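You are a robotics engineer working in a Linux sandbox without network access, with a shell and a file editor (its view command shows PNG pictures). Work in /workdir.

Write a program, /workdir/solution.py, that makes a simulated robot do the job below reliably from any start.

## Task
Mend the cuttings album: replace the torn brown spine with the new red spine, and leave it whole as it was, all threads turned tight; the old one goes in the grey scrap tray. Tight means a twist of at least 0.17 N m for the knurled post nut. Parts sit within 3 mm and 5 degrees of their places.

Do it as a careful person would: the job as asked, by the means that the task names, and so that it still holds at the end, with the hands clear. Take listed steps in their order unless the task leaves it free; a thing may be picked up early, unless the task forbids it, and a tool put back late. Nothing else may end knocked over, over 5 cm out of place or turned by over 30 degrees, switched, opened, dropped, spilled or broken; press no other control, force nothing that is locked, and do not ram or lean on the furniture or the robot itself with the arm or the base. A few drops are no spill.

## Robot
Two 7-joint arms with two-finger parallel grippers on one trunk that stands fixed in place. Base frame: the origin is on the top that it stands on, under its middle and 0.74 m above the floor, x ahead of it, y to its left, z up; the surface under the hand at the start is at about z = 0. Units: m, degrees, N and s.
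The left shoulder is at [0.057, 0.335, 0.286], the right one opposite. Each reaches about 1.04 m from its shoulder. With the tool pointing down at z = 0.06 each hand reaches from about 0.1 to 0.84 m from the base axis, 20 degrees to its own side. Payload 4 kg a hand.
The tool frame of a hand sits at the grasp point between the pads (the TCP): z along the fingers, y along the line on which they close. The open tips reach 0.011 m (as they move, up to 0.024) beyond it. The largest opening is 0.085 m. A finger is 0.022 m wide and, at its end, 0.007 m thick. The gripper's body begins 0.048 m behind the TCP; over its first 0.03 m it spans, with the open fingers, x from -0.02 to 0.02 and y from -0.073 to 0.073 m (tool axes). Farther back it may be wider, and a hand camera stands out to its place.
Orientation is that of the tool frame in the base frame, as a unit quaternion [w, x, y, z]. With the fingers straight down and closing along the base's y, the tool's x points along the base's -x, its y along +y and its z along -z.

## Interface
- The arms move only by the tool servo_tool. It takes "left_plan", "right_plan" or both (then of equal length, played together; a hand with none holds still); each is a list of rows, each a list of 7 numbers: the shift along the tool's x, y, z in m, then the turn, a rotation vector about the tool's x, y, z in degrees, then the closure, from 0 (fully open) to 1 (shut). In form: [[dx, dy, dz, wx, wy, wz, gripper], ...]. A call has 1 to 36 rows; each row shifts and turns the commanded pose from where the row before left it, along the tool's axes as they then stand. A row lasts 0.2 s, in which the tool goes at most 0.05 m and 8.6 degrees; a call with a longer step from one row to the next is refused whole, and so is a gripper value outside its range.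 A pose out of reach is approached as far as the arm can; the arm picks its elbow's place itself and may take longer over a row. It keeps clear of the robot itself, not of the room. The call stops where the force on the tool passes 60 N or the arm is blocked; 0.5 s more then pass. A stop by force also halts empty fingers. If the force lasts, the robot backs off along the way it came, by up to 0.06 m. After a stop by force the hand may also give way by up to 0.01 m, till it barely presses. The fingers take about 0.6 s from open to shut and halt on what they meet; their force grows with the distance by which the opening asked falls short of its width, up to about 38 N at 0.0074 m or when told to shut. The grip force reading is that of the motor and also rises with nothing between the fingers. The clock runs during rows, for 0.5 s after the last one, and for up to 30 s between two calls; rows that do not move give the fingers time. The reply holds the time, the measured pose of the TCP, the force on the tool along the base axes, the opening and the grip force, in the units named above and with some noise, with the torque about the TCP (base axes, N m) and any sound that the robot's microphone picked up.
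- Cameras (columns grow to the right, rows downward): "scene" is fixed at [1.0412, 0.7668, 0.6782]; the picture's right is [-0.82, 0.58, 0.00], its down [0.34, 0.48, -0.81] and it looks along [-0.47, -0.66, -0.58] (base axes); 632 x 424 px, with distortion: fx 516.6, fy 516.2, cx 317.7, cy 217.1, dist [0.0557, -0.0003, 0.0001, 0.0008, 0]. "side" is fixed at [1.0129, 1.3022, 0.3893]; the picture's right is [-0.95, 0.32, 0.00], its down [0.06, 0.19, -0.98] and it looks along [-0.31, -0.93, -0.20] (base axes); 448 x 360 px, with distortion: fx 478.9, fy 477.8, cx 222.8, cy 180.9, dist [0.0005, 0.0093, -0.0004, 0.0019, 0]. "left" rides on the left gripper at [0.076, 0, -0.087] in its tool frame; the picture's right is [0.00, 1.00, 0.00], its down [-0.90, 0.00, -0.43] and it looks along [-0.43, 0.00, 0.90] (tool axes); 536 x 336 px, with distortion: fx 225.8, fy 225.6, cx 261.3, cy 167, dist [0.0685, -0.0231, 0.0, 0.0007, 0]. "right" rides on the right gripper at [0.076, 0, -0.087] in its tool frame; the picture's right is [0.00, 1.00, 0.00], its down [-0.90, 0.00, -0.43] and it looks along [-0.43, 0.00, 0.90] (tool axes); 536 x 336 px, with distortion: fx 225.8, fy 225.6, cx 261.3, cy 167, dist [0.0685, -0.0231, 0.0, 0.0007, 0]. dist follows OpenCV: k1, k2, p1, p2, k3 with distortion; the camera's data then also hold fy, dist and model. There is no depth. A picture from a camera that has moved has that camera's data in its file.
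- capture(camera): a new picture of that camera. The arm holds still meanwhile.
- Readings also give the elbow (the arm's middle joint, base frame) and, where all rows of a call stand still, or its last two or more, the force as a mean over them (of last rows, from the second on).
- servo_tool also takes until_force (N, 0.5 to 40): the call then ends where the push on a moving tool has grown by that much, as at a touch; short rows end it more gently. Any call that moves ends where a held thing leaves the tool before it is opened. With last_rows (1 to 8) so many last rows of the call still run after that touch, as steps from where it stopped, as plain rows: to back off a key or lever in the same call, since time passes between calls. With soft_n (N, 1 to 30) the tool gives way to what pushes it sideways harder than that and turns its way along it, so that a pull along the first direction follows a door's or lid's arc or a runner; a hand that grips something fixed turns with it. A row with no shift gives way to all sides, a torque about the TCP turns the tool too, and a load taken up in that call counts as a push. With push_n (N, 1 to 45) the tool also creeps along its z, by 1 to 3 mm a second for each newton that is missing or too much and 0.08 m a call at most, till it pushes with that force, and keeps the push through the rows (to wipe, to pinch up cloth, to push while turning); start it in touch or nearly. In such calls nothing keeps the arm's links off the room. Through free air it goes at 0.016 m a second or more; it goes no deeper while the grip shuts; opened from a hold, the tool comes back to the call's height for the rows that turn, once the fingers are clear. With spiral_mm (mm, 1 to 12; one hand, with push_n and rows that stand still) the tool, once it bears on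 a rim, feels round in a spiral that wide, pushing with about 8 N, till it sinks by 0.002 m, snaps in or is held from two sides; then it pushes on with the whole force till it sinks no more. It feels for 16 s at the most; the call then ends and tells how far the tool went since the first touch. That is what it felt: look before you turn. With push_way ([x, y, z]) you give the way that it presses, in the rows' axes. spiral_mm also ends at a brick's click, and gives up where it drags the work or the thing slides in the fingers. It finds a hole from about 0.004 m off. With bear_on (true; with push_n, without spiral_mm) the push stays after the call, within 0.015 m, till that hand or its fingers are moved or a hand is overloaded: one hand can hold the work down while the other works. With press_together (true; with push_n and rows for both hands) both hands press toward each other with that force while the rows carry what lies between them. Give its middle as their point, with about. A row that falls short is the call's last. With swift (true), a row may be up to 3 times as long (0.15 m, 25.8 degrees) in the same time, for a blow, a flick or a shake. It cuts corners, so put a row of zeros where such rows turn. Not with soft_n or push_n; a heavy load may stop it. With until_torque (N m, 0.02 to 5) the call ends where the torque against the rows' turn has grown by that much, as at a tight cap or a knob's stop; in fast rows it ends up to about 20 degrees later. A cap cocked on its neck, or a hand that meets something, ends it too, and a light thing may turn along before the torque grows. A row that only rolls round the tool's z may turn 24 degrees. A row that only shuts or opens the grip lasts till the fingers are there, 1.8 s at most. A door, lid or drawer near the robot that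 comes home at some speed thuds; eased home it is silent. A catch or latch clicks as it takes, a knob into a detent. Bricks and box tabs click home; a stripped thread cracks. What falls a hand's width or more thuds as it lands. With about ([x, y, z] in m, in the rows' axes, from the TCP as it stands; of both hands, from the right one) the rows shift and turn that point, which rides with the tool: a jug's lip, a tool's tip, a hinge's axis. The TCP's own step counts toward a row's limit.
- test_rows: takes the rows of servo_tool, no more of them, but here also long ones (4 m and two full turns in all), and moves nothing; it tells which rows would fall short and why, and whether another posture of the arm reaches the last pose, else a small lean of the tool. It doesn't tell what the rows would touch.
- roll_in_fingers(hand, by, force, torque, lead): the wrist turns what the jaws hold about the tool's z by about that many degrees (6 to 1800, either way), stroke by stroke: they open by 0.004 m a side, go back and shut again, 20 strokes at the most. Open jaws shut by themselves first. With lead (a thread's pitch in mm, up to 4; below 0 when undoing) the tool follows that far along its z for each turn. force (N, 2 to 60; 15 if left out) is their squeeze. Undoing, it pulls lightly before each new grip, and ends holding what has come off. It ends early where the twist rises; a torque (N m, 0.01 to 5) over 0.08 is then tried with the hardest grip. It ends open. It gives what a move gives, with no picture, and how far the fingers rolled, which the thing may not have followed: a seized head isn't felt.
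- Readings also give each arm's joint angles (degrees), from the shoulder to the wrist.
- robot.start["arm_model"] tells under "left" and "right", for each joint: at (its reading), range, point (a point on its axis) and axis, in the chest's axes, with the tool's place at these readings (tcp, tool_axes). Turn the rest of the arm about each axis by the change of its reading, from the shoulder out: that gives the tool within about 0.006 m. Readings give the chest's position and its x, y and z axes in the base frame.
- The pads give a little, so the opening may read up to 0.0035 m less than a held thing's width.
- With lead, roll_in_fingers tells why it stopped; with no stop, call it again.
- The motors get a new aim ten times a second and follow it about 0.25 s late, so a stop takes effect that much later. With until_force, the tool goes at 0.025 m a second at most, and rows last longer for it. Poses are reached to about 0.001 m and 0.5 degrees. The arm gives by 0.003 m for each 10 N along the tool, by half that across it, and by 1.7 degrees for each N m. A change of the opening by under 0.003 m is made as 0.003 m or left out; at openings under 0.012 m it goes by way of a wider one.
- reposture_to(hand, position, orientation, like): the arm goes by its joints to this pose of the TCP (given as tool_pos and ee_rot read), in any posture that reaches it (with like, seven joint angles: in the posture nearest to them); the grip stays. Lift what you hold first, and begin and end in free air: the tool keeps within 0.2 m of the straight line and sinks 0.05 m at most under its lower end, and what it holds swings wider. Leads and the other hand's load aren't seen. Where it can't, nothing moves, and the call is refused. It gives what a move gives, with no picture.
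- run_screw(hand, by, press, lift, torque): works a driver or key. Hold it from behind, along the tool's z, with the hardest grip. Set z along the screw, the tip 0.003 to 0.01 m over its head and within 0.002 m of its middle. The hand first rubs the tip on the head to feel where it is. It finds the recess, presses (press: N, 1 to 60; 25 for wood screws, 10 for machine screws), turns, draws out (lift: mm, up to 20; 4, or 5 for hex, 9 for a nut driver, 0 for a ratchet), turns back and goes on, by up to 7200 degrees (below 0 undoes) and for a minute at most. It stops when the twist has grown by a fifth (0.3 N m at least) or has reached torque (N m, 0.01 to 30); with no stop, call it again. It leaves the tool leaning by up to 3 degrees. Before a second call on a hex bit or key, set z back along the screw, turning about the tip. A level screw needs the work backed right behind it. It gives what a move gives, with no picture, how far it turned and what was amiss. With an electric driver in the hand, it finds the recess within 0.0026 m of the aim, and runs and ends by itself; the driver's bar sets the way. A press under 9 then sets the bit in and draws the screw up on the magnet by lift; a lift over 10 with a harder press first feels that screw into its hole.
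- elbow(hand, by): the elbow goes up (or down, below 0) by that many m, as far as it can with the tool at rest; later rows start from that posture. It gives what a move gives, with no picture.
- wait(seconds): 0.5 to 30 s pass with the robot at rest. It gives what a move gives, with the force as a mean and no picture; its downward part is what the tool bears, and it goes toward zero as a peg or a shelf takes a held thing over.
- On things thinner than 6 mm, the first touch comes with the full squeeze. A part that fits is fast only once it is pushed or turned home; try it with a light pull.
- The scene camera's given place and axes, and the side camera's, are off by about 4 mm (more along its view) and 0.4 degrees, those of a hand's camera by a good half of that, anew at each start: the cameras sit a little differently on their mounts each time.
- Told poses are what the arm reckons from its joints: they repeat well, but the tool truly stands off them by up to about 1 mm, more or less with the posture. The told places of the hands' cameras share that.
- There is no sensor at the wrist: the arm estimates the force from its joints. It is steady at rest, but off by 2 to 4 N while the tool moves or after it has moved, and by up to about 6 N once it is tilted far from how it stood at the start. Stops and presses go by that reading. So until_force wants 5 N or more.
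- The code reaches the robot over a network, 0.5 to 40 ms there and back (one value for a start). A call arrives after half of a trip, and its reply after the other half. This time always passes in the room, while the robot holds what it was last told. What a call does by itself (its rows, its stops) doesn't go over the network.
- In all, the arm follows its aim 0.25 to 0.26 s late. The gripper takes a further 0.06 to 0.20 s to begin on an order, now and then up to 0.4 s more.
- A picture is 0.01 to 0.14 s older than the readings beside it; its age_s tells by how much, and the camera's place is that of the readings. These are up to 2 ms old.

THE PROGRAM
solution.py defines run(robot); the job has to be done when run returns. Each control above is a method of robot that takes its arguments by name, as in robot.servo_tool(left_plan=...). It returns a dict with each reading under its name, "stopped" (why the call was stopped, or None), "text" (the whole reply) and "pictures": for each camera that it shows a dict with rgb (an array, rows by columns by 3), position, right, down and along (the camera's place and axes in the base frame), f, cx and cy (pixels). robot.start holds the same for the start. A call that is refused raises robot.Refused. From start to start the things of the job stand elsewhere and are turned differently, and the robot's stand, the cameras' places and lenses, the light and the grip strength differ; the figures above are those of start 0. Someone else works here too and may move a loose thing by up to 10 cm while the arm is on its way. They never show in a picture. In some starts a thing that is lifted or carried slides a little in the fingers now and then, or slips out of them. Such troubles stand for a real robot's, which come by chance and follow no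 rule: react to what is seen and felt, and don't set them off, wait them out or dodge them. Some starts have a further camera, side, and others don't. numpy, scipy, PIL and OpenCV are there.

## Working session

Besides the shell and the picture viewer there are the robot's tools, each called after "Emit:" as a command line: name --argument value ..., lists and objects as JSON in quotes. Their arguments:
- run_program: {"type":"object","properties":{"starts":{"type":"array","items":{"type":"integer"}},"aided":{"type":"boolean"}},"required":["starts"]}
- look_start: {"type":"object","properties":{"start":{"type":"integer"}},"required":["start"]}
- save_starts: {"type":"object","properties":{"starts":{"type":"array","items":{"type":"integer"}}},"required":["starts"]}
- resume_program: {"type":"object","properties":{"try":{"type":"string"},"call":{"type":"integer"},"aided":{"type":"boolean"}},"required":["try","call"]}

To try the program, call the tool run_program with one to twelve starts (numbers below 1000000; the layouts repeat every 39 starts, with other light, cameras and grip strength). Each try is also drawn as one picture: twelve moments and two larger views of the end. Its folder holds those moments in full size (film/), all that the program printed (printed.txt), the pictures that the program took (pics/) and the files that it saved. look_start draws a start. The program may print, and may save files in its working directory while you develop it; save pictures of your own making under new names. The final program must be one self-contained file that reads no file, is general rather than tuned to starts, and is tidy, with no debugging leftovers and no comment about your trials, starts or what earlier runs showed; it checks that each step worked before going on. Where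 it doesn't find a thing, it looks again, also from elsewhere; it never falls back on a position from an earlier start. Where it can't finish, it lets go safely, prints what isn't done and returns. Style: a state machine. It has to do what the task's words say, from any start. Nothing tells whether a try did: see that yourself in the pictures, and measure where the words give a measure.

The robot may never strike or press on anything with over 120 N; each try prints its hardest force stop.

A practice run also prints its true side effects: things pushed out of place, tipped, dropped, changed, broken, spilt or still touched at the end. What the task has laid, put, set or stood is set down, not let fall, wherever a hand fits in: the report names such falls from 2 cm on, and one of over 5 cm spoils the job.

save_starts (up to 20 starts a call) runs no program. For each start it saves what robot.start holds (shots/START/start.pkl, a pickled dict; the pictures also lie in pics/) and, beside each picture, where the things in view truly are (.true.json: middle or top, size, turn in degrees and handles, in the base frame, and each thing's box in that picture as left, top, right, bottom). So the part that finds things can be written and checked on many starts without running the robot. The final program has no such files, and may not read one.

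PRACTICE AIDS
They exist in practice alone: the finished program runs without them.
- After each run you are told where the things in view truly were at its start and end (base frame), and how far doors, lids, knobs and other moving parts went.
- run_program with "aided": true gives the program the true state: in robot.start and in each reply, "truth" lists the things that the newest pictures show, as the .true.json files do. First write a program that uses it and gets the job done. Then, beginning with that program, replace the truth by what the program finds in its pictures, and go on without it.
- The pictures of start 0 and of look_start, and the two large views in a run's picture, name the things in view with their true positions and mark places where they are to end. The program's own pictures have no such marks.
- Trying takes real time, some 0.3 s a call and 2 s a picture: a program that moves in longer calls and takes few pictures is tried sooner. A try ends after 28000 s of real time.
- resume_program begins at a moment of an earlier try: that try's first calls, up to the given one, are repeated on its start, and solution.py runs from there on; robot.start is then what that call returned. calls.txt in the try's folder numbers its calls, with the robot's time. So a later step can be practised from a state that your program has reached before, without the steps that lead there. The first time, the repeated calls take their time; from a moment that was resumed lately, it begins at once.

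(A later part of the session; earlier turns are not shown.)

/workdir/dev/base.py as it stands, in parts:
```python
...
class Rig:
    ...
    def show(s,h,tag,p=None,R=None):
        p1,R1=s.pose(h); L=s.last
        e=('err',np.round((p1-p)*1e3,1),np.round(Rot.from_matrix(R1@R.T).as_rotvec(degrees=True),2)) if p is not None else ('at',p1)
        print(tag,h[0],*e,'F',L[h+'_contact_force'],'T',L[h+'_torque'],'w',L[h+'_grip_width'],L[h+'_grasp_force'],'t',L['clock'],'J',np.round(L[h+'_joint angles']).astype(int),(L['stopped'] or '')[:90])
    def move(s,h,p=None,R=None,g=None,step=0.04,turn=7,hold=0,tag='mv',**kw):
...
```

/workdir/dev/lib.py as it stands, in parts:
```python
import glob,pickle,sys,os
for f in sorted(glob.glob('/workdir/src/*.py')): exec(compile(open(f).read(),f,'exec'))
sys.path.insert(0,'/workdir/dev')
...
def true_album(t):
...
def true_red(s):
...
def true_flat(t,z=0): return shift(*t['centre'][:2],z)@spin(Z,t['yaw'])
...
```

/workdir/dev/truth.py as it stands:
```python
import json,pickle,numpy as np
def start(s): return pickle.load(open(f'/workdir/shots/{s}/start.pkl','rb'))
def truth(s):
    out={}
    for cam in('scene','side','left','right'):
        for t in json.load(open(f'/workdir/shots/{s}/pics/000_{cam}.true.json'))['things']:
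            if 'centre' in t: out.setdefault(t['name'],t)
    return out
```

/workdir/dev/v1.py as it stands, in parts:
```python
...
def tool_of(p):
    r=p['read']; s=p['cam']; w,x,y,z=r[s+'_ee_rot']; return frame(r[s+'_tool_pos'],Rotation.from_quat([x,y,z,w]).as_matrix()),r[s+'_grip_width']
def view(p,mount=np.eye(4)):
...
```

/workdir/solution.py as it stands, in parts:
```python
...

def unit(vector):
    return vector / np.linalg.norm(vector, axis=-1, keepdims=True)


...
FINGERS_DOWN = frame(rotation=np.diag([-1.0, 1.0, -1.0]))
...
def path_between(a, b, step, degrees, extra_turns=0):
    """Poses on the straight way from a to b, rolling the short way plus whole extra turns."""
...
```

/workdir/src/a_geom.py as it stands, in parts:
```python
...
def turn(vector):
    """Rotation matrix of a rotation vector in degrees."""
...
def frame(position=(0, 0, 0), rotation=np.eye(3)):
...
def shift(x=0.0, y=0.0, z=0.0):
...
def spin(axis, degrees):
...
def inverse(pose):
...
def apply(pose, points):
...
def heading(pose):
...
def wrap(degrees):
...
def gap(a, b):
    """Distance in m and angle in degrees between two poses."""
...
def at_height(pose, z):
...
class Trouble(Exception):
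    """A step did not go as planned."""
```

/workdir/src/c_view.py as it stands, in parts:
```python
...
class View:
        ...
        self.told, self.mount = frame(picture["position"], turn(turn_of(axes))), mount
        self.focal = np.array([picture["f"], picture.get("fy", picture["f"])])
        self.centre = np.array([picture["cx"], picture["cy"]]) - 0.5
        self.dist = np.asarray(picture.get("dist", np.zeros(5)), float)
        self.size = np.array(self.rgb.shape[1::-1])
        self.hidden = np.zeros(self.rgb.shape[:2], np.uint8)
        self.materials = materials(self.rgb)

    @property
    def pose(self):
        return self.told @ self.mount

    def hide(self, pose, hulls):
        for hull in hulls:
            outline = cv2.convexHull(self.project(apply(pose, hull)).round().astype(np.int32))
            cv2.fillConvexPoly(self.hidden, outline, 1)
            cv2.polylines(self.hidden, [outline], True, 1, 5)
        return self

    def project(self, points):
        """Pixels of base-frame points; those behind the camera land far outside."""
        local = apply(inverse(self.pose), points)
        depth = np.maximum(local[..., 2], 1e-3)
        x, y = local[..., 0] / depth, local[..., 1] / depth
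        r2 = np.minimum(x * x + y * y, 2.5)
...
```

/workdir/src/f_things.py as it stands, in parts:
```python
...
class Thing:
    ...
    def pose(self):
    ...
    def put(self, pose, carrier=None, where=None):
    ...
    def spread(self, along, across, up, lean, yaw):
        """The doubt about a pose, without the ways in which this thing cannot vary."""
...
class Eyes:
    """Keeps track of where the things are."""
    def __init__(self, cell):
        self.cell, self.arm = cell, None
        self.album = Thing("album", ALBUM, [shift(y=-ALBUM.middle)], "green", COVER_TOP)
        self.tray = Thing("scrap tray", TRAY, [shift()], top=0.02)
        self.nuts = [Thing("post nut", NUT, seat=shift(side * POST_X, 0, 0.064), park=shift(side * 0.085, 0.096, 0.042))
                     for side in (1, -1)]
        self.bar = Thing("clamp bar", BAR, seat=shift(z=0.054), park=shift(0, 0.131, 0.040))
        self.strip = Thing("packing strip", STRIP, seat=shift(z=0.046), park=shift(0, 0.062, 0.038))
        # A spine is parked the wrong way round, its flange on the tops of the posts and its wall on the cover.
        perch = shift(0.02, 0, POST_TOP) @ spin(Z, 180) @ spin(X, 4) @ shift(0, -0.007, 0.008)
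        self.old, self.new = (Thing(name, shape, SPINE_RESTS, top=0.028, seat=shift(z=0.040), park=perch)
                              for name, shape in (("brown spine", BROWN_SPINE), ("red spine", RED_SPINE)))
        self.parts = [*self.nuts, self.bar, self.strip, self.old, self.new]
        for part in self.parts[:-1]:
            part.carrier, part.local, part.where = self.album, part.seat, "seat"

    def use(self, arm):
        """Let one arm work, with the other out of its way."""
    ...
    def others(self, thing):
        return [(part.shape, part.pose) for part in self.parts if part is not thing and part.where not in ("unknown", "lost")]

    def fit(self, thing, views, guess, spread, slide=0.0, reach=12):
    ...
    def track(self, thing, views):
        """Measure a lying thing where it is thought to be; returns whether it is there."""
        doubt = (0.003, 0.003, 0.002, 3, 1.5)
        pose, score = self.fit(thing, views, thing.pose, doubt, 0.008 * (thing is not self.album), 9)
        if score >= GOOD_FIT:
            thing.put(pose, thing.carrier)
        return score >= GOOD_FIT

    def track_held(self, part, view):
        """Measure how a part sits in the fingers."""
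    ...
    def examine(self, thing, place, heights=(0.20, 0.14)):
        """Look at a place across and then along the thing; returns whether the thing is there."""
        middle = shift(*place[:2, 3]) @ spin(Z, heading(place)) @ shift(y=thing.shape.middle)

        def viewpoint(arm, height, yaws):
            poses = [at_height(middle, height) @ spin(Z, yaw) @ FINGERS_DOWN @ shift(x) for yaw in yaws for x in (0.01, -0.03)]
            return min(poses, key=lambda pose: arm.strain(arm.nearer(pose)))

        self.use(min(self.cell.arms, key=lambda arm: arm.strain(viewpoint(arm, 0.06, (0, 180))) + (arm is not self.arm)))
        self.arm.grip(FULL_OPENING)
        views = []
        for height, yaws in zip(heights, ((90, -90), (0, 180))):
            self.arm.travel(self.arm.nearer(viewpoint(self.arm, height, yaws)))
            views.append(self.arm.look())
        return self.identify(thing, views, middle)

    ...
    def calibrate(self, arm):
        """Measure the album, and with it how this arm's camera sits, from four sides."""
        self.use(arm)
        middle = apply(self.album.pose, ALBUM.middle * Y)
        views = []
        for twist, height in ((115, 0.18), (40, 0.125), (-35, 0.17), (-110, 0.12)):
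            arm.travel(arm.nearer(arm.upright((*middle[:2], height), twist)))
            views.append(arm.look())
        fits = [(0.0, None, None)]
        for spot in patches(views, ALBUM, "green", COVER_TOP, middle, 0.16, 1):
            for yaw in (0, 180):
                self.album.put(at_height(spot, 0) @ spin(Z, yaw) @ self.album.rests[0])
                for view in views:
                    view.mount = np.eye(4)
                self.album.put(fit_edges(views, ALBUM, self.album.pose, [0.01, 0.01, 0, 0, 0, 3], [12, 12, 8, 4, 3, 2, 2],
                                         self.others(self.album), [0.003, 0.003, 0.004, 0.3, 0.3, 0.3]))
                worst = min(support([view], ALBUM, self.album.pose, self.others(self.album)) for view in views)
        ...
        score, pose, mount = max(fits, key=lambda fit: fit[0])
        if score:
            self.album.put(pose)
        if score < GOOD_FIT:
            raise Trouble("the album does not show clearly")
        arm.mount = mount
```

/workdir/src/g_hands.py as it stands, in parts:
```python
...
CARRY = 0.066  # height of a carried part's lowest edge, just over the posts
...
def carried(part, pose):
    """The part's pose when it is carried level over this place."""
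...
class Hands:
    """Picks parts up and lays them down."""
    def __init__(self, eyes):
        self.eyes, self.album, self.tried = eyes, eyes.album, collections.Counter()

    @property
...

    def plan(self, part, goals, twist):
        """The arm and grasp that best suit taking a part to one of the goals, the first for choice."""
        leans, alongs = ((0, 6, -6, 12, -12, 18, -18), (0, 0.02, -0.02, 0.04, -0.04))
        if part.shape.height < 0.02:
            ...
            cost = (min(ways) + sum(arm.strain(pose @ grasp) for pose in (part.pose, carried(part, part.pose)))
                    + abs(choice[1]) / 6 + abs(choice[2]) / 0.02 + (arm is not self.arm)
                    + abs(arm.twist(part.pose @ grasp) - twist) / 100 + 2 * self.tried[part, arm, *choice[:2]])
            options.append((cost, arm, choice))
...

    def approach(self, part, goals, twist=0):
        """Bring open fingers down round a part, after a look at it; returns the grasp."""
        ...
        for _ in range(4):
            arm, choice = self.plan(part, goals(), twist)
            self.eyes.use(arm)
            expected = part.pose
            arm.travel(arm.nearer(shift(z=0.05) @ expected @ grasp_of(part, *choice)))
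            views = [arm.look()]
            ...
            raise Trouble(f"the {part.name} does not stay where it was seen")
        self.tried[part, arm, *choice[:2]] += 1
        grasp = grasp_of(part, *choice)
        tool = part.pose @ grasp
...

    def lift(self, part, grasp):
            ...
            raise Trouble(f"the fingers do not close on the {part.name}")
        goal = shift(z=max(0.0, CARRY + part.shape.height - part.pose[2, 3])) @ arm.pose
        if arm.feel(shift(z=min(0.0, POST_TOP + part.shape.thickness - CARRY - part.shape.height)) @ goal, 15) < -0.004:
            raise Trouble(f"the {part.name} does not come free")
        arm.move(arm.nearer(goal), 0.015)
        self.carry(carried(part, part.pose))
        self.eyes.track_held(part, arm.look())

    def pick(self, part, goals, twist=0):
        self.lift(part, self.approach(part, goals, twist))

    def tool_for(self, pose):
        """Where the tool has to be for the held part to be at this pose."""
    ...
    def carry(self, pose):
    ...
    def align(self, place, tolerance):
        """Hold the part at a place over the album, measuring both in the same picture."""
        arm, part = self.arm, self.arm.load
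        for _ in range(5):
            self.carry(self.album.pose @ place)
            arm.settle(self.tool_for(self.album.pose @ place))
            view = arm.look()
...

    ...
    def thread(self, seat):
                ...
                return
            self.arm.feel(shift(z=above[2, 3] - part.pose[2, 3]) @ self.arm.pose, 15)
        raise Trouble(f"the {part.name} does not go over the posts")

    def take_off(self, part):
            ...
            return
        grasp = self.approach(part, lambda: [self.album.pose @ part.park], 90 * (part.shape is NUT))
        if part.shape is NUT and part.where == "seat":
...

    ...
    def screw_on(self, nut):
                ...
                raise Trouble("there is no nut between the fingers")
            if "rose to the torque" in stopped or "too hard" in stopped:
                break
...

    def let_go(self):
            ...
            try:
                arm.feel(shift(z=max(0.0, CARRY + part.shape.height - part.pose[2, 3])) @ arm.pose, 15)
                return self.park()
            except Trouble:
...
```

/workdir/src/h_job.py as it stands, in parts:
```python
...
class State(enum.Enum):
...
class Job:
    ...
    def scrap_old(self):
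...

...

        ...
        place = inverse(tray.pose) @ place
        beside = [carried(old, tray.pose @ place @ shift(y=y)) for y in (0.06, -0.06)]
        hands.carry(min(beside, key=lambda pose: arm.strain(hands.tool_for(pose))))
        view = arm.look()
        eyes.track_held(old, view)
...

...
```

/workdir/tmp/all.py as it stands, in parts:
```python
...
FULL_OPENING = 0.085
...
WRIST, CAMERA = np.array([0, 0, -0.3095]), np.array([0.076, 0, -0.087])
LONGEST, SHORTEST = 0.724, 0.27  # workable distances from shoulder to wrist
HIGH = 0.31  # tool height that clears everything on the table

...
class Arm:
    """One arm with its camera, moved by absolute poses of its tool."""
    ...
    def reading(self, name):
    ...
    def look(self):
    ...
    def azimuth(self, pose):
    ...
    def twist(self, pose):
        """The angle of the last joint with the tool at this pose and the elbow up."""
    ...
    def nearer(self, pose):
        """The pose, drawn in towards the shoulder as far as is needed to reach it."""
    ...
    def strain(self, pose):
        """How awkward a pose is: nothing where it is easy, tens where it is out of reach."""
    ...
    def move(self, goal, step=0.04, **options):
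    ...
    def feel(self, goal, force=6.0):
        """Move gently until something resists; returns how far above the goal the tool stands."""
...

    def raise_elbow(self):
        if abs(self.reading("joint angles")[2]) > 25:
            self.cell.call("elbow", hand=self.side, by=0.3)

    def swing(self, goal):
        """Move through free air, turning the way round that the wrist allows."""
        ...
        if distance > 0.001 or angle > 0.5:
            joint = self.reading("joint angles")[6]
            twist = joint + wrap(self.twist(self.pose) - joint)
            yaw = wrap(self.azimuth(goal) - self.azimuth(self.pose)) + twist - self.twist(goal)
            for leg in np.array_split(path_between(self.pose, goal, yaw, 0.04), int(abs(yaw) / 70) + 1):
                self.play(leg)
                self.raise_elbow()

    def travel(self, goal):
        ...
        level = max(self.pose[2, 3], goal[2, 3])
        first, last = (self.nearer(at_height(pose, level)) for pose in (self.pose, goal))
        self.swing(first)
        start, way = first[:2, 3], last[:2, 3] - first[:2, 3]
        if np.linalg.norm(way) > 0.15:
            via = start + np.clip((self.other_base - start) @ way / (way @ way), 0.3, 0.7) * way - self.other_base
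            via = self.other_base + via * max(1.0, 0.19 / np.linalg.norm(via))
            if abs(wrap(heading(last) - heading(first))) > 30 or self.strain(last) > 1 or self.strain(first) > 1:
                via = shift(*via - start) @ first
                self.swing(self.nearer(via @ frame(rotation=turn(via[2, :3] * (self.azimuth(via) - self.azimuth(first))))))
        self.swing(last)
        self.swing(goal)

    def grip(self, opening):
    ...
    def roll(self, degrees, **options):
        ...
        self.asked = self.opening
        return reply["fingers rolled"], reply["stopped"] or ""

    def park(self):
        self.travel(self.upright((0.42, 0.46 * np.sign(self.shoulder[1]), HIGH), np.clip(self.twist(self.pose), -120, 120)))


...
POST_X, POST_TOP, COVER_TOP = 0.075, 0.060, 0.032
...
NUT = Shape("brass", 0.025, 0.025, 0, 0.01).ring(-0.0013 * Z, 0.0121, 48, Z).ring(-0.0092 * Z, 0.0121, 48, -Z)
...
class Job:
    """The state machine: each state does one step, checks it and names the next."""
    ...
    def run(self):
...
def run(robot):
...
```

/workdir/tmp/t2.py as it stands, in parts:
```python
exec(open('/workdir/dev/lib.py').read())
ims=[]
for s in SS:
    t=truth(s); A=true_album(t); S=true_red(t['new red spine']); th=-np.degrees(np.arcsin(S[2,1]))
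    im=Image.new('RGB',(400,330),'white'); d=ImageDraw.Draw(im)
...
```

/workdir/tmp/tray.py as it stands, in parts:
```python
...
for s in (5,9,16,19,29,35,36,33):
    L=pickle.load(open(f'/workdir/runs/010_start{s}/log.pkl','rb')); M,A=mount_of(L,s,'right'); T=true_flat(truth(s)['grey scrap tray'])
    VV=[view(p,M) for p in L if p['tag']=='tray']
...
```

```bash
cd /workdir; python3 - <<'E'
def sub(f,a,b):
    s=open(f).read(); assert s.count(a)==1,(f,a,s.count(a)); open(f,'w').write(s.replace(a,b))
g='src/g_hands.py'
sub(g,'''        self.eyes, self.album, self.tried = eyes, eyes.album, collections.Counter()
''','''        self.eyes, self.album = eyes, eyes.album
        self.choice, self.mishaps = None, collections.Counter()
''')
sub(g,"2 * self.tried[part, arm, *choice[:2]])","1.5 * self.mishaps[part, arm, *choice[:2]])")
sub(g,'''            self.eyes.use(arm)
            expected = part.pose
''','''            self.choice, expected = (part, arm, *choice[:2]), part.pose
            self.eyes.use(arm)
''')
sub(g,'''        self.tried[part, arm, *choice[:2]] += 1
''','')
sub(g,'''        goal = shift(z=max(0.0, CARRY + part.shape.height - part.pose[2, 3])) @ arm.pose
        if arm.feel(shift(z=min(0.0, POST_TOP + part.shape.thickness - CARRY - part.shape.height)) @ goal, 15) < -0.004:
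            raise Trouble(f"the {part.name} does not come free")
        arm.move(arm.nearer(goal), 0.015)
        self.carry(carried(part, part.pose))
        self.eyes.track_held(part, arm.look())
''','''        self.hoist()
        self.carry(carried(part, part.pose))
        self.eyes.track_held(part, arm.look())

    def hoist(self):
        """Draw the held part straight up until it would clear the posts."""
        arm, part = self.arm, self.arm.load
        rise = POST_TOP + part.shape.thickness + 0.004 - part.pose[2, 3]
        if rise > 0 and arm.feel(shift(z=rise) @ arm.pose, 15) < -0.003:
            raise Trouble(f"the {part.name} does not come free")
''')
sub(g,'''            self.arm.feel(shift(z=above[2, 3] - part.pose[2, 3]) @ self.arm.pose, 15)
''','''            self.hoist()
''')
sub(g,'''                arm.feel(shift(z=max(0.0, CARRY + part.shape.height - part.pose[2, 3])) @ arm.pose, 15)
''','''                self.hoist()
''')
sub(g,'''        arm, part = self.arm, self.arm.load
        if arm.holding:
''','''        arm, part = self.arm, self.arm.load
        self.mishaps[self.choice] += 1
        if arm.holding:
''')
f='src/f_things.py'
sub(f,'''        return [(part.shape, part.pose) for part in self.parts if part is not thing and part.where not in ("unknown", "lost")]
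''','''        return [(other.shape, other.pose) for other in (self.album, *self.parts)
                if other is not thing and other.where not in ("unknown", "lost")]
''')
sub(f,'''        doubt = (0.003, 0.003, 0.002, 3, 1.5)
''','''        doubt = (0.003, 0.003, 0.001, 2, 1.5) if thing.where == "loose" else (0.003, 0.003, 0, 0, 1.5)
''')
sub(f,'''        if score:
            self.album.put(pose)
''','''        if score:
            self.album.put(pose, where="loose")
''')
sub(f,'''        self.arm.grip(FULL_OPENING)
        views = []
''','''        views = []
''')
E
cat > dev/mock.py <<'E'
exec(open('/workdir/dev/lib.py').read())
import types
class Mock:
    class Refused(Exception): pass
    def __init__(s,n):
        s.n=n; s.t=truth(n); s.start=start(n); s.r=dict(s.start); s.clock=0; s.bad=collections.defaultdict(float); s.turns=0; s.notes=[]
        s.P={}; s.J={}
        for k in('left','right'):
            w,x,y,z=s.r[k+'_ee_rot']; s.P[k]=frame(s.r[k+'_tool_pos'],Rotation.from_quat([x,y,z,w]).as_matrix()); s.J[k]=None
    def arm(s,k): return [a for a in s.job.cell.arms if a.side==k][0]
    def out(s,**kw):
        for k in('left','right'):
            x,y,z,w=Rotation.from_matrix(s.P[k][:3,:3]).as_quat(); s.r[k+'_ee_rot']=[w,x,y,z]; s.r[k+'_tool_pos']=s.P[k][:3,3].tolist()
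            if s.J[k] is not None: s.r[k+'_joint angles']=[0]*6+[s.J[k]]
        return {**s.r,'stopped':None,'clock':s.clock,**kw}
    def note(s,k,v):
        if v>s.bad[k]: s.bad[k]=v; s.bad_at[k]=s.state
    bad_at={}
    def check(s,k):
        a=s.arm(k); P=s.P[k]; tw=a.twist(P); s.J[k]=tw if s.J[k] is None else s.J[k]+wrap(tw-s.J[k])
        st=np.linalg.norm(apply(P,WRIST)-a.shoulder)
        s.note('long',st); s.note('short',1-st); s.note('twist',abs(s.J[k]))
        pts=[[x,y,z] for x in(-.02,.02) for y in(-.073,.073) for z in(-.048,-.09)]+[[.1,y,z] for y in(-.03,.03) for z in(-.065,-.11)]+[[0,y,.02] for y in(-.05,.05)]+[[x,y,z] for x,y in((.05,0),(-.05,0),(0,.05),(0,-.05)) for z in(-.2,-.31)]
        pts=apply(P,pts)
        if a.load: sh=a.load.shape; pts=np.r_[pts,apply(P@a.load.local,[[x*sh.length/2,y*sh.width/2,z] for x in(-1,0,1) for y in(-1,1) for z in(0,-sh.height)])]
        s.note('base',0.3-np.linalg.norm(pts[:,:2]-a.other_base,axis=1).min())
        for name in('album leaflet','small linen hamper'):
            if name not in s.t: continue
            t=s.t[name]; F=true_flat(t); L,W,H=t['size']
            if (F[:2,1]@(s.A[:2,3]-F[:2,3]))<0: F=F@spin(Z,180)
            q=apply(inverse(F),pts); d=np.c_[abs(q[:,0])-L/2,abs(q[:,1])-W/2,q[:,2]-max(H,.133)]
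            if 'leaf' in name: d=np.c_[d,((q[:,1]-W/2)*H+q[:,2]*W)/np.hypot(H,W)]
            s.note(name[-6:],0.3-d.max(1).min())
    def servo_tool(s,left_plan=None,right_plan=None,**o):
        k='left' if left_plan else 'right'; rows=left_plan or right_plan; assert len(rows)<=36
        for r in rows:
            assert np.linalg.norm(r[:3])<=.05 and np.linalg.norm(r[3:6])<=8.6 and 0<=r[6]<=1,r
            s.P[k]=s.P[k]@frame(r[:3],turn(r[3:6])); s.check(k); s.clock+=.2
        a=s.arm(k); s.r[k+'_grip_width']=max((1-r[6])*.085,a.load.shape.width if a.load else 0); s.clock+=.5
        return s.out()
    def elbow(s,**k): s.clock+=2; return s.out()
    def roll_in_fingers(s,hand,by,**k):
        s.turns+=1; s.clock+=50
        return s.out(**{'fingers rolled':by,'stopped':None if s.turns%3 else 'it has come off' if by<0 else 'rose to the torque'})
class V:
    mount=np.eye(4)
def mock(n):
    R=Mock(n); t=R.t; R.A=true_album(t); T={'album':R.A,'red spine':true_red(t['new red spine']),'scrap tray':true_flat(t['grey scrap tray'])}
    Arm.look=lambda s:V(); Eyes.overview=lambda s:[]; Eyes.sightings=lambda s,th,v:[at_height(shift(*T[th.name][:3,3])@spin(Z,heading(T[th.name])),0)]
    Eyes.fit=lambda s,th,v,g,*a,**k:(g,1.0)
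    def ident(s,th,v,p): th.put(T[th.name],None,'loose'); return True
    Eyes.identify=ident
    G=globals(); G['patches']=lambda *a:[R.A@shift(0,.086)]; G['fit_edges']=lambda v,s,g,*a:g; G['support']=lambda v,s,p,*a:1.0 if gap(p,R.A)[1]<5 else 0
    def lower(s,place,slack): s.arm.feel(s.tool_for(place)); return True
    Hands.lower=lower
    job=R.job=Job(R)
    def lift(s,part,grasp):
        c=s.choice; d=np.degrees(np.arcsin(abs(grasp[1,2]))); R.notes.append(part.name.split()[0 if 'spine' in part.name else 1][:3]+':'+c[1].side[0]+('%+d'%c[3] if c[3] else '')+('@%d'%round((grasp@shift(z=.022))[0,3]*100) if abs((grasp@shift(z=.022))[0,3])>.01 else '')+('d%.0f'%d if d>1 else '')); return LIFT(s,part,grasp)
    Hands.lift=lift
    for st in State:
        if st is not State.DONE:
            def wrapd(f=getattr(job,st.name.lower()),st=st): R.state=st.name; return f()
            setattr(job,st.name.lower(),wrapd)
    G['print']=lambda *a:R.notes.append(a[0]) if 'mended' not in a[0] else None
    job.run(); del G['print']
    b=R.bad; print(n,'t%.0f long %.3f short %.3f tw %.0f base %.2f leaf %.2f ham %.2f'%(R.clock,b['long'],1-b['short'],b['twist'],.3-b['base'],.3-b['eaflet'],.3-b['hamper']),' '.join(R.notes),{k:v for k,v in R.bad_at.items() if (k=='long' and b[k]>.7245) or (k=='twist' and b[k]>160) or (k in('eaflet','hamper','base') and b[k]>.27) or (k=='short' and b[k]>.735)} or '')
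LIFT=Hands.lift
for n in (map(int,sys.argv[1:]) if len(sys.argv)>1 else range(39)): mock(n)
E
time python3 dev/mock.py
```

```text
0 t894 long 0.724 short 0.487 tw 513 base 0.30 leaf 0.14 ham 0.06 nut:l nut:l bar:l str:l bro:l+12 red:l str:l bar:l nut:l nut:l {'twist': 'SURVEY'}
1 t901 long 0.701 short 0.412 tw 526 base 0.30 leaf 0.11 ham -0.00 nut:l nut:l bar:l str:l bro:r red:l str:l bar:l nut:r nut:r {'twist': 'SURVEY', 'hamper': 'SCRAP_OLD'}
2 t898 long 0.724 short 0.435 tw 181 base 0.30 leaf 0.09 ham -0.00 nut:l nut:l bar:l str:l bro:r red:ld18 red:l str:l bar:l nut:l nut:l {'twist': 'SURVEY', 'hamper': 'SCRAP_OLD'}
3 t924 long 0.724 short 0.345 tw 179 base 0.29 leaf 0.09 ham 0.06 nut:l nut:r bar:r str:r bro:r red:ld11 red:r str:r bar:r nut:r nut:r {'twist': 'SURVEY'}
4 t939 long 0.724 short 0.408 tw 516 base 0.30 leaf 0.05 ham -0.01 nut:l nut:l bar:l str:l bro:r red:ld18 red:l str:l bar:l nut:l nut:l {'twist': 'SURVEY', 'hamper': 'SCRAP_OLD'}
5 t905 long 0.724 short 0.380 tw 506 base 0.30 leaf 0.06 ham 0.05 nut:l nut:l bar:l str:l bro:l red:l str:l bar:l nut:l nut:l {'twist': 'SURVEY'}
6 t912 long 0.724 short 0.368 tw 512 base 0.30 leaf 0.05 ham 0.06 nut:l nut:l bar:l str:l bro:r red:l str:l bar:l nut:l nut:l {'twist': 'SURVEY'}
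7 t915 long 0.639 short 0.431 tw 528 base 0.30 leaf 0.08 ham 0.08 nut:l nut:l bar:l str:l bro:r red:l str:l bar:l nut:l nut:l {'twist': 'SURVEY'}
8 t909 long 0.713 short 0.463 tw 533 base 0.30 leaf 0.14 ham 0.03 nut:l nut:l bar:l str:l bro:r red:l str:l bar:l nut:l nut:r {'twist': 'SURVEY'}
9 t941 long 0.724 short 0.425 tw 514 base 0.30 leaf 0.09 ham 0.02 nut:l nut:l bar:l str:l bro:r red:ld18 red:l str:l bar:l nut:l nut:l {'twist': 'SURVEY', 'hamper': 'SCRAP_OLD'}
10 t909 long 0.724 short 0.403 tw 513 base 0.30 leaf 0.05 ham 0.03 nut:l nut:l bar:l str:l bro:r red:l str:l bar:l nut:l nut:l {'twist': 'SURVEY', 'hamper': 'SCRAP_OLD'}
11 t967 long 0.724 short 0.431 tw 529 base 0.30 leaf 0.17 ham 0.05 nut:l nut:r bar:l str:l bro:r-12 red:ld18 red:l str:l bar:l nut:l nut:r {'twist': 'SURVEY'}
12 t901 long 0.724 short 0.441 tw 528 base 0.30 leaf 0.10 ham 0.03 nut:l nut:l bar:l str:l bro:r red:l str:l bar:l nut:l nut:l {'twist': 'SURVEY', 'hamper': 'SCRAP_OLD'}
13 t907 long 0.724 short 0.445 tw 517 base 0.30 leaf 0.09 ham 0.05 nut:l nut:l bar:l str:l bro:r red:l str:l bar:l nut:l nut:r {'twist': 'SURVEY'}
14 t930 long 0.721 short 0.418 tw 523 base 0.30 leaf 0.08 ham 0.02 nut:l nut:l bar:l str:l bro:r red:ld20 red:l str:l bar:l nut:l nut:r {'twist': 'SURVEY', 'hamper': 'SCRAP_OLD'}
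15 t907 long 0.638 short 0.431 tw 530 base 0.30 leaf 0.07 ham 0.05 nut:l nut:l bar:l str:l bro:r red:l str:l bar:l nut:l nut:l {'twist': 'SURVEY'}
16 t939 long 0.722 short 0.443 tw 516 base 0.30 leaf 0.11 ham 0.04 nut:l nut:l bar:l str:l bro:r red:ld18 red:l str:l bar:l nut:l nut:l {'twist': 'SURVEY'}
17 t936 long 0.688 short 0.444 tw 519 base 0.30 leaf 0.08 ham 0.30 nut:l nut:l bar:l str:l bro:r red:ld18 red:l str:l bar:l nut:l nut:l {'twist': 'SURVEY'}
18 t946 long 0.751 short 0.434 tw 178 base 0.30 leaf 0.17 ham 0.03 nut:l nut:r bar:r str:r bro:r red:ld18 red:r str:r bar:r nut:r nut:r {'long': 'FIT_SPINE', 'twist': 'SURVEY', 'hamper': 'SCRAP_OLD'}
19 t898 long 0.713 short 0.343 tw 497 base 0.27 leaf 0.03 ham 0.05 nut:l nut:l bar:l str:l bro:l red:l str:l bar:l nut:l nut:l {'twist': 'SURVEY'}
20 t902 long 0.711 short 0.453 tw 517 base 0.30 leaf 0.13 ham 0.06 nut:l nut:l bar:l str:l bro:r red:l str:l bar:l nut:r nut:r {'twist': 'SURVEY'}
21 t906 long 0.707 short 0.419 tw 527 base 0.30 leaf 0.07 ham 0.03 nut:l nut:l bar:l str:l bro:r red:l str:l bar:l nut:r nut:r {'twist': 'SURVEY', 'hamper': 'SCRAP_OLD'}
22 t896 long 0.724 short 0.313 tw 245 base 0.04 leaf 0.02 ham 0.30 nut:r nut:r bar:r str:r bro:l-6 red:r+6@2 str:r bar:r nut:r nut:r {'twist': 'SURVEY', 'eaflet': 'INSPECT'}
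23 t952 long 0.724 short 0.328 tw 178 base 0.30 leaf 0.03 ham 0.30 nut:r nut:r bar:r str:r bro:r red:ld20 red:r str:r bar:r nut:r nut:r {'twist': 'SURVEY'}
24 t891 long 0.724 short 0.439 tw 510 base 0.30 leaf 0.09 ham 0.02 nut:l nut:l bar:l str:l bro:l+6 red:l str:l bar:l nut:l nut:l {'twist': 'SURVEY', 'hamper': 'SCRAP_OLD'}
25 t905 long 0.724 short 0.313 tw 245 base 0.09 leaf 0.02 ham 0.30 nut:r nut:r bar:r str:r bro:l red:r str:r bar:r nut:r nut:r {'twist': 'SURVEY', 'eaflet': 'SURVEY'}
26 t907 long 0.724 short 0.505 tw 516 base 0.30 leaf 0.09 ham 0.06 nut:l nut:l bar:l str:l bro:l red:l str:l bar:l nut:l nut:l {'twist': 'SURVEY'}
27 t905 long 0.724 short 0.435 tw 517 base 0.30 leaf 0.07 ham 0.06 nut:l nut:l bar:l str:l bro:r red:l str:l bar:l nut:l nut:r {'twist': 'SURVEY'}
28 t897 long 0.724 short 0.439 tw 510 base 0.30 leaf 0.10 ham 0.02 nut:l nut:l bar:l str:l bro:l red:l str:l bar:l nut:l nut:l {'twist': 'SURVEY', 'hamper': 'SCRAP_OLD'}
29 t937 long 0.631 short 0.356 tw 532 base 0.30 leaf 0.07 ham 0.00 nut:l nut:l bar:l str:l bro:r red:ld18 red:l str:l bar:l nut:l nut:l {'twist': 'SURVEY', 'hamper': 'SCRAP_OLD'}
30 t908 long 0.724 short 0.429 tw 178 base 0.30 leaf 0.05 ham 0.30 nut:l nut:r bar:r str:r bro:r red:l+6 str:l+6 bar:l+6 nut:r nut:r {'twist': 'SURVEY'}
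31 t930 long 0.724 short 0.424 tw 177 base 0.30 leaf 0.10 ham 0.03 nut:l nut:r bar:r str:r bro:r red:ld20 red:r str:r bar:r nut:r nut:r {'twist': 'SURVEY'}
32 t933 long 0.724 short 0.408 tw 531 base 0.30 leaf 0.10 ham 0.01 nut:l nut:r bar:l str:l bro:r-12 red:l str:l bar:l nut:l nut:r {'twist': 'SURVEY', 'hamper': 'SCRAP_OLD'}
33 t933 long 0.664 short 0.393 tw 532 base 0.30 leaf 0.11 ham 0.00 nut:l nut:l bar:l str:l bro:r red:ld20 red:l str:l bar:l nut:l nut:l {'twist': 'SURVEY', 'hamper': 'SCRAP_OLD'}
34 t935 long 0.719 short 0.455 tw 525 base 0.30 leaf 0.10 ham 0.05 nut:l nut:l bar:l str:l bro:r red:ld20 red:l str:l bar:l nut:l nut:l {'twist': 'SURVEY'}
35 t909 long 0.635 short 0.404 tw 533 base 0.30 leaf 0.05 ham 0.01 nut:l nut:l bar:l str:l bro:r red:l str:l bar:l nut:l nut:l {'twist': 'SURVEY', 'hamper': 'SCRAP_OLD'}
36 t906 long 0.720 short 0.295 tw 531 base 0.30 leaf 0.10 ham 0.30 nut:l nut:l bar:l str:l bro:r red:l str:l bar:l nut:l nut:l {'twist': 'SURVEY'}
37 t907 long 0.724 short 0.466 tw 179 base 0.30 leaf 0.13 ham 0.04 nut:l nut:r bar:r str:r bro:r red:l str:l bar:l nut:l nut:r {'twist': 'SURVEY'}
38 t914 long 0.724 short 0.399 tw 177 base 0.30 leaf 0.09 ham 0.01 nut:l nut:r bar:r str:r bro:r red:l str:l bar:l nut:r nut:r {'twist': 'SURVEY', 'hamper': 'SCRAP_OLD'}
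real	0m16.735s
user	0m16.528s
sys	0m0.293s
```

```bash
cd /workdir; cat > dev/ed.py <<'E'
def sub(f,a,b,n=1):
    f='/workdir/src/'+{'a':'a_geom','b':'b_arm','c':'c_view','d':'d_shape','e':'e_fit','f':'f_things','g':'g_hands','h':'h_job'}[f]+'.py' if len(f)==1 else f
    s=open(f).read(); assert s.count(a)==n,(f,a,s.count(a)); open(f,'w').write(s.replace(a,b))
E
python3 - <<'E'
exec(open('dev/ed.py').read())
sub('b','HIGH = 0.31','HIGH = 0.33')
sub('b','''    def raise_elbow(self):
        if abs(self.reading("joint angles")[2]) > 25:
''','''    @property
    def wound(self):
        """The present twist, counted on beyond half a turn."""
        joint = self.reading("joint angles")[6]
        return joint + wrap(self.twist(self.pose) - joint)

    def raise_elbow(self):
        if abs(self.reading("joint angles")[2]) > 25 and abs(self.wound) < 165:
''')
sub('b','''            joint = self.reading("joint angles")[6]
            twist = joint + wrap(self.twist(self.pose) - joint)
            yaw = wrap(self.azimuth(goal) - self.azimuth(self.pose)) + twist - self.twist(goal)
''','''            yaw = wrap(self.azimuth(goal) - self.azimuth(self.pose)) + self.wound - self.twist(goal)
''')
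sub('b','np.clip(self.twist(self.pose), -120, 120)','np.clip(self.wound, -120, 120)')
sub('b','''        first, last = (self.nearer(at_height(pose, level)) for pose in (self.pose, goal))
        self.swing(first)
''','''        first, last = (self.nearer(at_height(pose, level)) for pose in (self.pose, goal))
        if level > self.pose[2, 3] + 0.002:
            self.move(first)
        if abs(self.wound) > 150:
            first = first @ frame(rotation=turn(first[2, :3] * (self.wound - np.clip(self.wound, -140, 140))))
            self.swing(first)
''')
sub('h','''        beside = [carried(old, tray.pose @ place @ shift(y=y)) for y in (0.06, -0.06)]
        hands.carry(min(beside, key=lambda pose: arm.strain(hands.tool_for(pose))))
''','''        short = 0.1 * np.sign(apply(inverse(tray.pose), old.pose[:3, 3])[0])
        beside = [carried(old, tray.pose @ shift(short, y) @ place) for y in (0.04, -0.04)]
        hands.carry(min(beside, key=lambda pose: arm.strain(hands.tool_for(pose))))
''')
sub('g','''+ abs(choice[1]) / 6 + abs(choice[2]) / 0.02 + (arm is not self.arm)''','''+ abs(choice[1]) / 5 + abs(choice[2]) / 0.015 + 0.5 * (arm is not self.arm)''')
sub('dev/mock.py',"s.J[k]=None\n","s.J[k]=s.r[k+'_joint angles'][6]\n")
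sub('dev/mock.py',"s.note('twist',abs(s.J[k]))","s.note('twist',abs(s.J[k])*(P[2,3]<.29 or s.state!='SURVEY'))")
sub('dev/mock.py',"        s.note('long',st);","        if os.environ.get('V') and st>.73: sys.stdout.write(f'{s.state} {k} {P[:3,3]} {st:.3f} tw {tw:.0f}\\n')\n        s.note('long',st);")
sub('dev/mock.py',"b['long'],1-b['short']","b['long'],1-b['short']")
sub('dev/mock.py',"b[k]>.27)","b[k]>.275)")
E
python3 dev/mock.py | sed -e 's/nut://g; s/bar://g; s/str://g; s/short/sh/; s/long/lo/' | cut -c1-170; V=1 python3 dev/mock.py 18 | head -8
```

```text
0 t865 lo 0.724 sh 0.487 tw 123 base 0.30 leaf 0.14 ham 0.07 l l l l bro:l+12 red:l l l l l 
1 t894 lo 0.724 sh 0.454 tw 187 base 0.30 leaf 0.11 ham 0.04 r r l l bro:r red:l l l r r {'twist': 'SURVEY'}
2 t916 lo 0.724 sh 0.455 tw 173 base 0.30 leaf 0.09 ham 0.05 l l r r bro:r red:ld18 red:l r r l l {'twist': 'SURVEY'}
3 t925 lo 0.724 sh 0.345 tw 115 base 0.29 leaf 0.09 ham 0.07 l r r r bro:r red:ld11 red:r r r r r 
4 t923 lo 0.724 sh 0.427 tw 115 base 0.30 leaf 0.05 ham 0.03 l l l l bro:r red:ld18 red:l l r l l 
5 t894 lo 0.724 sh 0.416 tw 207 base 0.30 leaf 0.06 ham 0.08 l l r r bro:r red:l r r l l {'twist': 'SURVEY'}
6 t887 lo 0.724 sh 0.368 tw 201 base 0.30 leaf 0.05 ham 0.07 l l l l bro:r red:l l l l r {'twist': 'SURVEY'}
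7 t887 lo 0.656 sh 0.431 tw 185 base 0.30 leaf 0.08 ham 0.09 l l l l bro:r red:l l l l r {'twist': 'SURVEY'}
8 t880 lo 0.723 sh 0.464 tw 181 base 0.30 leaf 0.15 ham 0.08 l l l l bro:r red:l l l l r {'twist': 'SURVEY'}
9 t928 lo 0.724 sh 0.425 tw 115 base 0.30 leaf 0.09 ham 0.05 l l r r bro:r red:ld18 red:l r r l l 
10 t896 lo 0.724 sh 0.403 tw 200 base 0.30 leaf 0.05 ham 0.07 l l l l bro:r red:l l r l l {'twist': 'SURVEY'}
11 t937 lo 0.724 sh 0.439 tw 122 base 0.30 leaf 0.17 ham 0.07 l r l l bro:r-12 red:ld18 red:l l l l r 
12 t872 lo 0.724 sh 0.441 tw 185 base 0.30 leaf 0.10 ham 0.07 l l l l bro:r red:l l l l l {'twist': 'SURVEY'}
13 t899 lo 0.724 sh 0.451 tw 196 base 0.30 leaf 0.09 ham 0.08 l r l l bro:r red:l l l l r {'twist': 'SURVEY'}
14 t918 lo 0.724 sh 0.419 tw 115 base 0.30 leaf 0.08 ham 0.05 l l l l bro:r red:ld20 red:l l l l r 
15 t878 lo 0.628 sh 0.431 tw 124 base 0.30 leaf 0.07 ham 0.06 l l l l bro:r red:l l l l r 
16 t912 lo 0.724 sh 0.443 tw 117 base 0.30 leaf 0.11 ham 0.06 l l l l bro:r red:ld18 red:l l l l l 
17 t913 lo 0.722 sh 0.451 tw 115 base 0.30 leaf 0.09 ham 0.30 l l r r bro:r red:ld18 red:l r r l l 
18 t928 lo 0.751 sh 0.450 tw 119 base 0.30 leaf 0.17 ham 0.07 l r r r bro:r red:ld18 red:r r r r r {'long': 'FIT_SPINE'}
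19 t891 lo 0.724 sh 0.368 tw 117 base 0.26 leaf 0.03 ham 0.09 l l r r bro:r red:l r r l l 
20 t873 lo 0.720 sh 0.453 tw 196 base 0.30 leaf 0.13 ham 0.07 l l l l bro:r red:l l l r r {'twist': 'SURVEY'}
21 t898 lo 0.724 sh 0.419 tw 186 base 0.30 leaf 0.08 ham 0.06 l r l l bro:r red:l l l r r {'twist': 'SURVEY'}
22 t893 lo 0.724 sh 0.313 tw 220 base 0.04 leaf 0.04 ham 0.30 r r r r bro:l-6 red:r+6@2 r r r l {'twist': 'SURVEY'}
23 t933 lo 0.724 sh 0.328 tw 129 base 0.30 leaf 0.03 ham 0.30 r r r r bro:r red:ld20 red:r r r r r 
24 t863 lo 0.724 sh 0.439 tw 203 base 0.30 leaf 0.09 ham 0.07 l l l l bro:l+6 red:l l l l l {'twist': 'SURVEY'}
25 t901 lo 0.724 sh 0.313 tw 222 base 0.09 leaf 0.05 ham 0.30 r r l l bro:l red:r r r r r {'twist': 'SURVEY'}
26 t879 lo 0.724 sh 0.504 tw 196 base 0.30 leaf 0.09 ham 0.09 l l l l bro:l red:l l l l l {'twist': 'SURVEY'}
27 t877 lo 0.724 sh 0.435 tw 125 base 0.30 leaf 0.07 ham 0.08 l l l l bro:r red:l l l l r 
28 t869 lo 0.724 sh 0.439 tw 124 base 0.30 leaf 0.12 ham 0.06 l l l l bro:l red:l l l l l 
29 t914 lo 0.666 sh 0.382 tw 115 base 0.30 leaf 0.07 ham 0.03 l l l l bro:r red:ld18 red:l r r l l 
30 t890 lo 0.724 sh 0.441 tw 123 base 0.30 leaf 0.05 ham 0.30 l r r r bro:r red:l+6 r r r r 
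31 t944 lo 0.724 sh 0.424 tw 115 base 0.30 leaf 0.12 ham 0.06 r r l l bro:r red:ld20 red:r l l r r 
32 t903 lo 0.724 sh 0.434 tw 120 base 0.30 leaf 0.11 ham 0.05 l r l l bro:r-6 red:l l l l r 
33 t910 lo 0.697 sh 0.393 tw 181 base 0.30 leaf 0.11 ham 0.05 l l l l bro:r red:ld20 red:l r r l l {'twist': 'SURVEY'}
34 t913 lo 0.715 sh 0.463 tw 115 base 0.30 leaf 0.10 ham 0.08 l l l l bro:r red:ld20 red:l l l l r 
35 t879 lo 0.621 sh 0.429 tw 122 base 0.30 leaf 0.05 ham 0.04 l l l l bro:r red:l l l l r 
36 t876 lo 0.720 sh 0.295 tw 125 base 0.30 leaf 0.10 ham 0.30 l l l l bro:r red:l l l l l 
37 t891 lo 0.724 sh 0.456 tw 179 base 0.30 leaf 0.12 ham 0.09 l r r r bro:r red:l l l l r {'twist': 'SURVEY'}
38 t895 lo 0.724 sh 0.418 tw 176 base 0.30 leaf 0.09 ham 0.05 l r r r bro:r red:l l l r r {'twist': 'SURVEY'}
FIT_SPINE left [0.6077 0.0161 0.1062] 0.732 tw -107
FIT_SPINE left [0.6096 0.012  0.1062] 0.738 tw -100
FIT_SPINE left [0.6115 0.0079 0.1062] 0.743 tw -94
FIT_SPINE left [0.6135 0.0039 0.1062] 0.747 tw -88
FIT_SPINE left [ 0.6154 -0.0002  0.1062] 0.750 tw -82
FIT_SPINE left [ 0.6173 -0.0043  0.1062] 0.751 tw -76
FIT_SPINE left [ 0.6192 -0.0084  0.1062] 0.751 tw -70
FIT_SPINE left [ 0.6212 -0.0124  0.1062] 0.750 tw -63
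```

```bash
cd /workdir; python3 - <<'E'
exec(open('dev/ed.py').read())
sub('b','''            for leg in np.array_split(path_between(self.pose, goal, yaw, 0.04), int(abs(yaw) / 70) + 1):
''','''            poses = [self.nearer(pose) for pose in path_between(self.pose, goal, yaw, 0.035)]
            for leg in np.array_split(poses, int(abs(yaw) / 70) + 1):
''')
sub('b','''                self.swing(self.nearer(via @ frame(rotation=turn(via[2, :3] * (self.azimuth(via) - self.azimuth(first))))))
''','''                self.swing(swivelled(via, self.azimuth(via) - self.azimuth(first)))
''')
sub('b','''            first = first @ frame(rotation=turn(first[2, :3] * (self.wound - np.clip(self.wound, -140, 140))))
''','''            first = swivelled(first, self.wound - np.clip(self.wound, -140, 140))
''')
sub('a','''def unit(vector):''','''def swivelled(pose, degrees):
    """The pose turned on the spot about the vertical."""
    return frame(pose[:3, 3], turn(degrees * Z) @ pose[:3, :3])


def unit(vector):''')
sub('g','''+ abs(choice[1]) / 5 + abs(choice[2]) / 0.015 + 0.5 * (arm is not self.arm)
                    + abs(arm.twist(part.pose @ grasp) - twist) / 100 + 1.5''','''+ abs(choice[1]) / 5 + abs(choice[2]) / 0.015 + 0.6 * (arm is not self.arm)
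                    + (arm.twist(part.pose @ grasp) * turning > 0) + 1.5''')
sub('g','''    def plan(self, part, goals, twist):
        """The arm and grasp that best suit taking a part to one of the goals, the first for choice."""''','''    def plan(self, part, goals, turning):
        """The arm and grasp that best suit taking a part to one of the goals, the first for choice.

        turning is 1 or -1 where the wrist needs room to do a nut up or to undo it.
        """''')
sub('g','def approach(self, part, goals, twist=0):','def approach(self, part, goals, turning=0):')
sub('g','self.plan(part, goals(), twist)','self.plan(part, goals(), turning)')
sub('g','''    def pick(self, part, goals, twist=0):
        self.lift(part, self.approach(part, goals, twist))''','''    def pick(self, part, goals, turning=0):
        self.lift(part, self.approach(part, goals, turning))''')
sub('g','90 * (part.shape is NUT))','-(part.shape is NUT))')
sub('g',', -90)',', 1)',2)
E
python3 dev/mock.py | sed -e 's/nut://g; s/bar://g; s/str://g; s/short/sh/; s/long/lo/; s/{.twist.: .SURVEY.}//' | awk '{printf "%s ",$1; for(i=3;i<=4;i++) printf "%s ",$i; for(i=15;i<=NF;i++) printf "%s ",$i; print ""}' | paste - - 
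cat > dev/overlay.py <<'E'


# ================================================================ dev overlay
import pickle, time, traceback
_LOG = open('log.txt', 'w'); _REC = []; _J = [None]; _N = [0]
def _ps(P):
    e = Rotation.from_matrix(P[:3, :3]).as_euler('ZYX', degrees=True); return '%.1f %.1f %.1f y%.1f p%.1f r%.1f' % (*(P[:3, 3] * 1e3), *e)
def _log(*a):
    t = _J[0].cell.readings['clock'] if _J[0] else 0
    _LOG.write('%6.1f #%d ' % (t, _N[0]) + ' '.join(str(x) for x in a) + '\n'); _LOG.flush()
def _wrap(cls, name, before=None, after=None):
    f = getattr(cls, name)
    def g(self, *a, **k):
        if before: before(self, *a, **k)
        r = f(self, *a, **k)
        if after: after(r, self, *a, **k)
        return r
    setattr(cls, name, g)
def _called(r, self, name, **k):
    _N[0] += 1
    if name == 'roll_in_fingers' or r.get('stopped'):
        s = k.get('hand') or ('left' if 'left_plan' in k else 'right')
        _log('  ', name[:5], s[0], r.get('fingers rolled', ''), (r.get('stopped') or '')[:70], 'z%.1f w%.1f' % (r[s + '_tool_pos'][2] * 1e3, r[s + '_grip_width'] * 1e3), 'F', r[s + '_contact_force'], 'J3,7 %.0f %.0f' % (r[s + '_joint angles'][2], r[s + '_joint angles'][6]))
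    for l in r.get('text', '').split('\n'):
        if 'sound' in l.lower() or 'heard' in l.lower(): _log('   SOUND', l[:120])
    if r.get('truth') and name == 'capture': _REC.append(('truth', _N[0], r['truth']))
_wrap(Cell, 'call', after=_called)
def _looked(v, self):
    v.n = _N[0]; _REC.append(('view', v.n, dict(side=self.side, told=v.told.copy(), mount=v.mount.copy(), tool=self.pose, opening=self.opening, focal=v.focal, centre=v.centre, dist=v.dist)))
_wrap(Arm, 'look', after=_looked)
_NAMES = {id(globals()[k]): k for k in ('ALBUM', 'TRAY', 'NUT', 'BAR', 'STRIP', 'BROWN_SPINE', 'RED_SPINE')}
def _fitted(r, self, thing, views, guess, spread, slide=0.0, reach=12):
    _REC.append(('fit', _N[0], dict(shape=_NAMES[id(thing.shape)], views=[getattr(v, 'n', None) for v in views], mount=views[0].mount.copy(), guess=guess, spread=thing.spread(*spread), slide=slide, reach=reach, others=[(_NAMES[id(s)], p) for s, p in self.others(thing)], pose=r[0], score=r[1])))
    _log('   fit%d' % (len(_REC) - 1), thing.name.split()[0 if 'spine' in thing.name else -1], thing.where, '%.2f' % r[1], 'd', _ps(inverse(guess) @ r[0]))
_wrap(Eyes, 'fit', after=_fitted)
_wrap(Eyes, 'identify', after=lambda r, s, t, v, p: _log('  identify', t.name, r, _ps(t.pose)))
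_wrap(Eyes, 'track_held', after=lambda r, s, p, v: _log('  held', p.name, r, _ps(FINGERS_DOWN @ p.local), 'w%.1f' % (s.arm.opening * 1e3)))
_wrap(Eyes, 'calibrate', after=lambda r, s, a: _log('  calibrated', a.side, _ps(a.mount), '| album', _ps(s.album.pose)))
_wrap(Hands, 'plan', after=lambda r, s, p, g, t: _log('  plan', p.name, r[0].side, r[1]))
_wrap(Hands, 'lower', after=lambda r, s, place, slack: _log('  lowered', r, _ps(inverse(place) @ s.arm.load.pose)))
_wrap(Hands, 'release', before=lambda s, pose, c, w: _log('  release', s.arm.load.name, w))
_wrap(Hands, 'approach', after=lambda r, s, p, *a: _log('  around', p.name, _ps(inverse(p.pose) @ s.arm.pose @ inverse(r))))
def _dump():
    pickle.dump(_REC, open('rec.pkl', 'wb'))
for _s in State:
    if _s is not State.DONE: _wrap(Job, _s.name.lower(), before=lambda s, _s=_s: (_log(_s.name), _dump()))
_print = print
def print(*a):
    _log('PRINT', *a); _print('%.0f' % _J[0].cell.readings['clock'], *a)
def run(robot):
    _J[0] = job = Job(robot)
    try: job.run()
    except Exception: _log(traceback.format_exc()); _print(traceback.format_exc()[-600:])
    _log('END'); _dump()
E
cat > dev/mk.sh <<'E'
#!/bin/sh
cd /workdir; cat src/*.py dev/overlay.py $1 > solution.py; python3 -m py_compile solution.py && git add -A src dev >/dev/null 2>&1 && git commit -qm "$(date)" >/dev/null 2>&1; wc -l solution.py
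E
chmod +x dev/mk.sh; dev/mk.sh
```

```text
0 lo 0.724 l l l l bro:l+12 red:l l l l l 	1 lo 0.701 l l l l bro:r red:l l l r r 
2 lo 0.724 l l l l bro:r red:ld18 red:l l l l l 	3 lo 0.724 l r r r bro:r red:ld11 red:r r r r r 
4 lo 0.724 l l l l bro:r red:ld18 red:l l l l l 	5 lo 0.724 l l l l bro:l red:l l l l l 
6 lo 0.724 l l l l bro:r red:l l l l r 	7 lo 0.656 l l l l bro:r red:l l l l r 
8 lo 0.723 l l l l bro:r red:l l l l r 	9 lo 0.724 l l l l bro:r red:ld18 red:l l l l l 
10 lo 0.724 l l l l bro:r red:l l l l l 	11 lo 0.724 l r l l bro:r-12 red:ld18 red:l l l l r 
12 lo 0.724 l l l l bro:l+6 red:l l l l l 	13 lo 0.724 l l l l bro:r red:l l l l r 
14 lo 0.724 l l l l bro:r red:ld20 red:l l l l r 	15 lo 0.628 l l l l bro:r red:l l l l r 
16 lo 0.724 l l l l bro:r red:ld18 red:l l l l l 	17 lo 0.688 l l l l bro:r red:ld18 red:l l l l l 
18 lo 0.724 l r r r bro:r red:ld18 red:r r r r r 	19 lo 0.713 l l l l bro:l red:l l l l l 
20 lo 0.720 l l l l bro:r red:l l l r r 	21 lo 0.717 l l l l bro:r red:l l l r r 
22 lo 0.724 r r r r bro:l-6 red:r+6@2 r r r l 	23 lo 0.724 r r r r bro:r red:ld20 red:r r r r r 
24 lo 0.724 l l l l bro:l+6 red:l l l l l 	25 lo 0.724 r r r r bro:l red:r r r r r 
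26 lo 0.724 l l l l bro:l red:l l l l l 	27 lo 0.724 l l l l bro:r red:l l l l r 
28 lo 0.724 l l l l bro:l red:l l l l l 	29 lo 0.631 l l l l bro:r red:ld18 red:l l l l l 
30 lo 0.724 l r r r bro:r red:l+6 r r r r 	31 lo 0.724 l r r r bro:r red:ld20 red:r r r r r 
32 lo 0.724 l r l l bro:r-6 red:l l l l r 	33 lo 0.664 l l l l bro:r red:ld20 red:l l l l l 
34 lo 0.715 l l l l bro:r red:ld20 red:l l l l r 	35 lo 0.621 l l l l bro:r red:l l l l r 
36 lo 0.720 l l l l bro:r red:l l l l l 	37 lo 0.724 l r r r bro:r red:l l l l r 
38 lo 0.724 l r r r bro:r red:l l l r r 	
1230 solution.py
```

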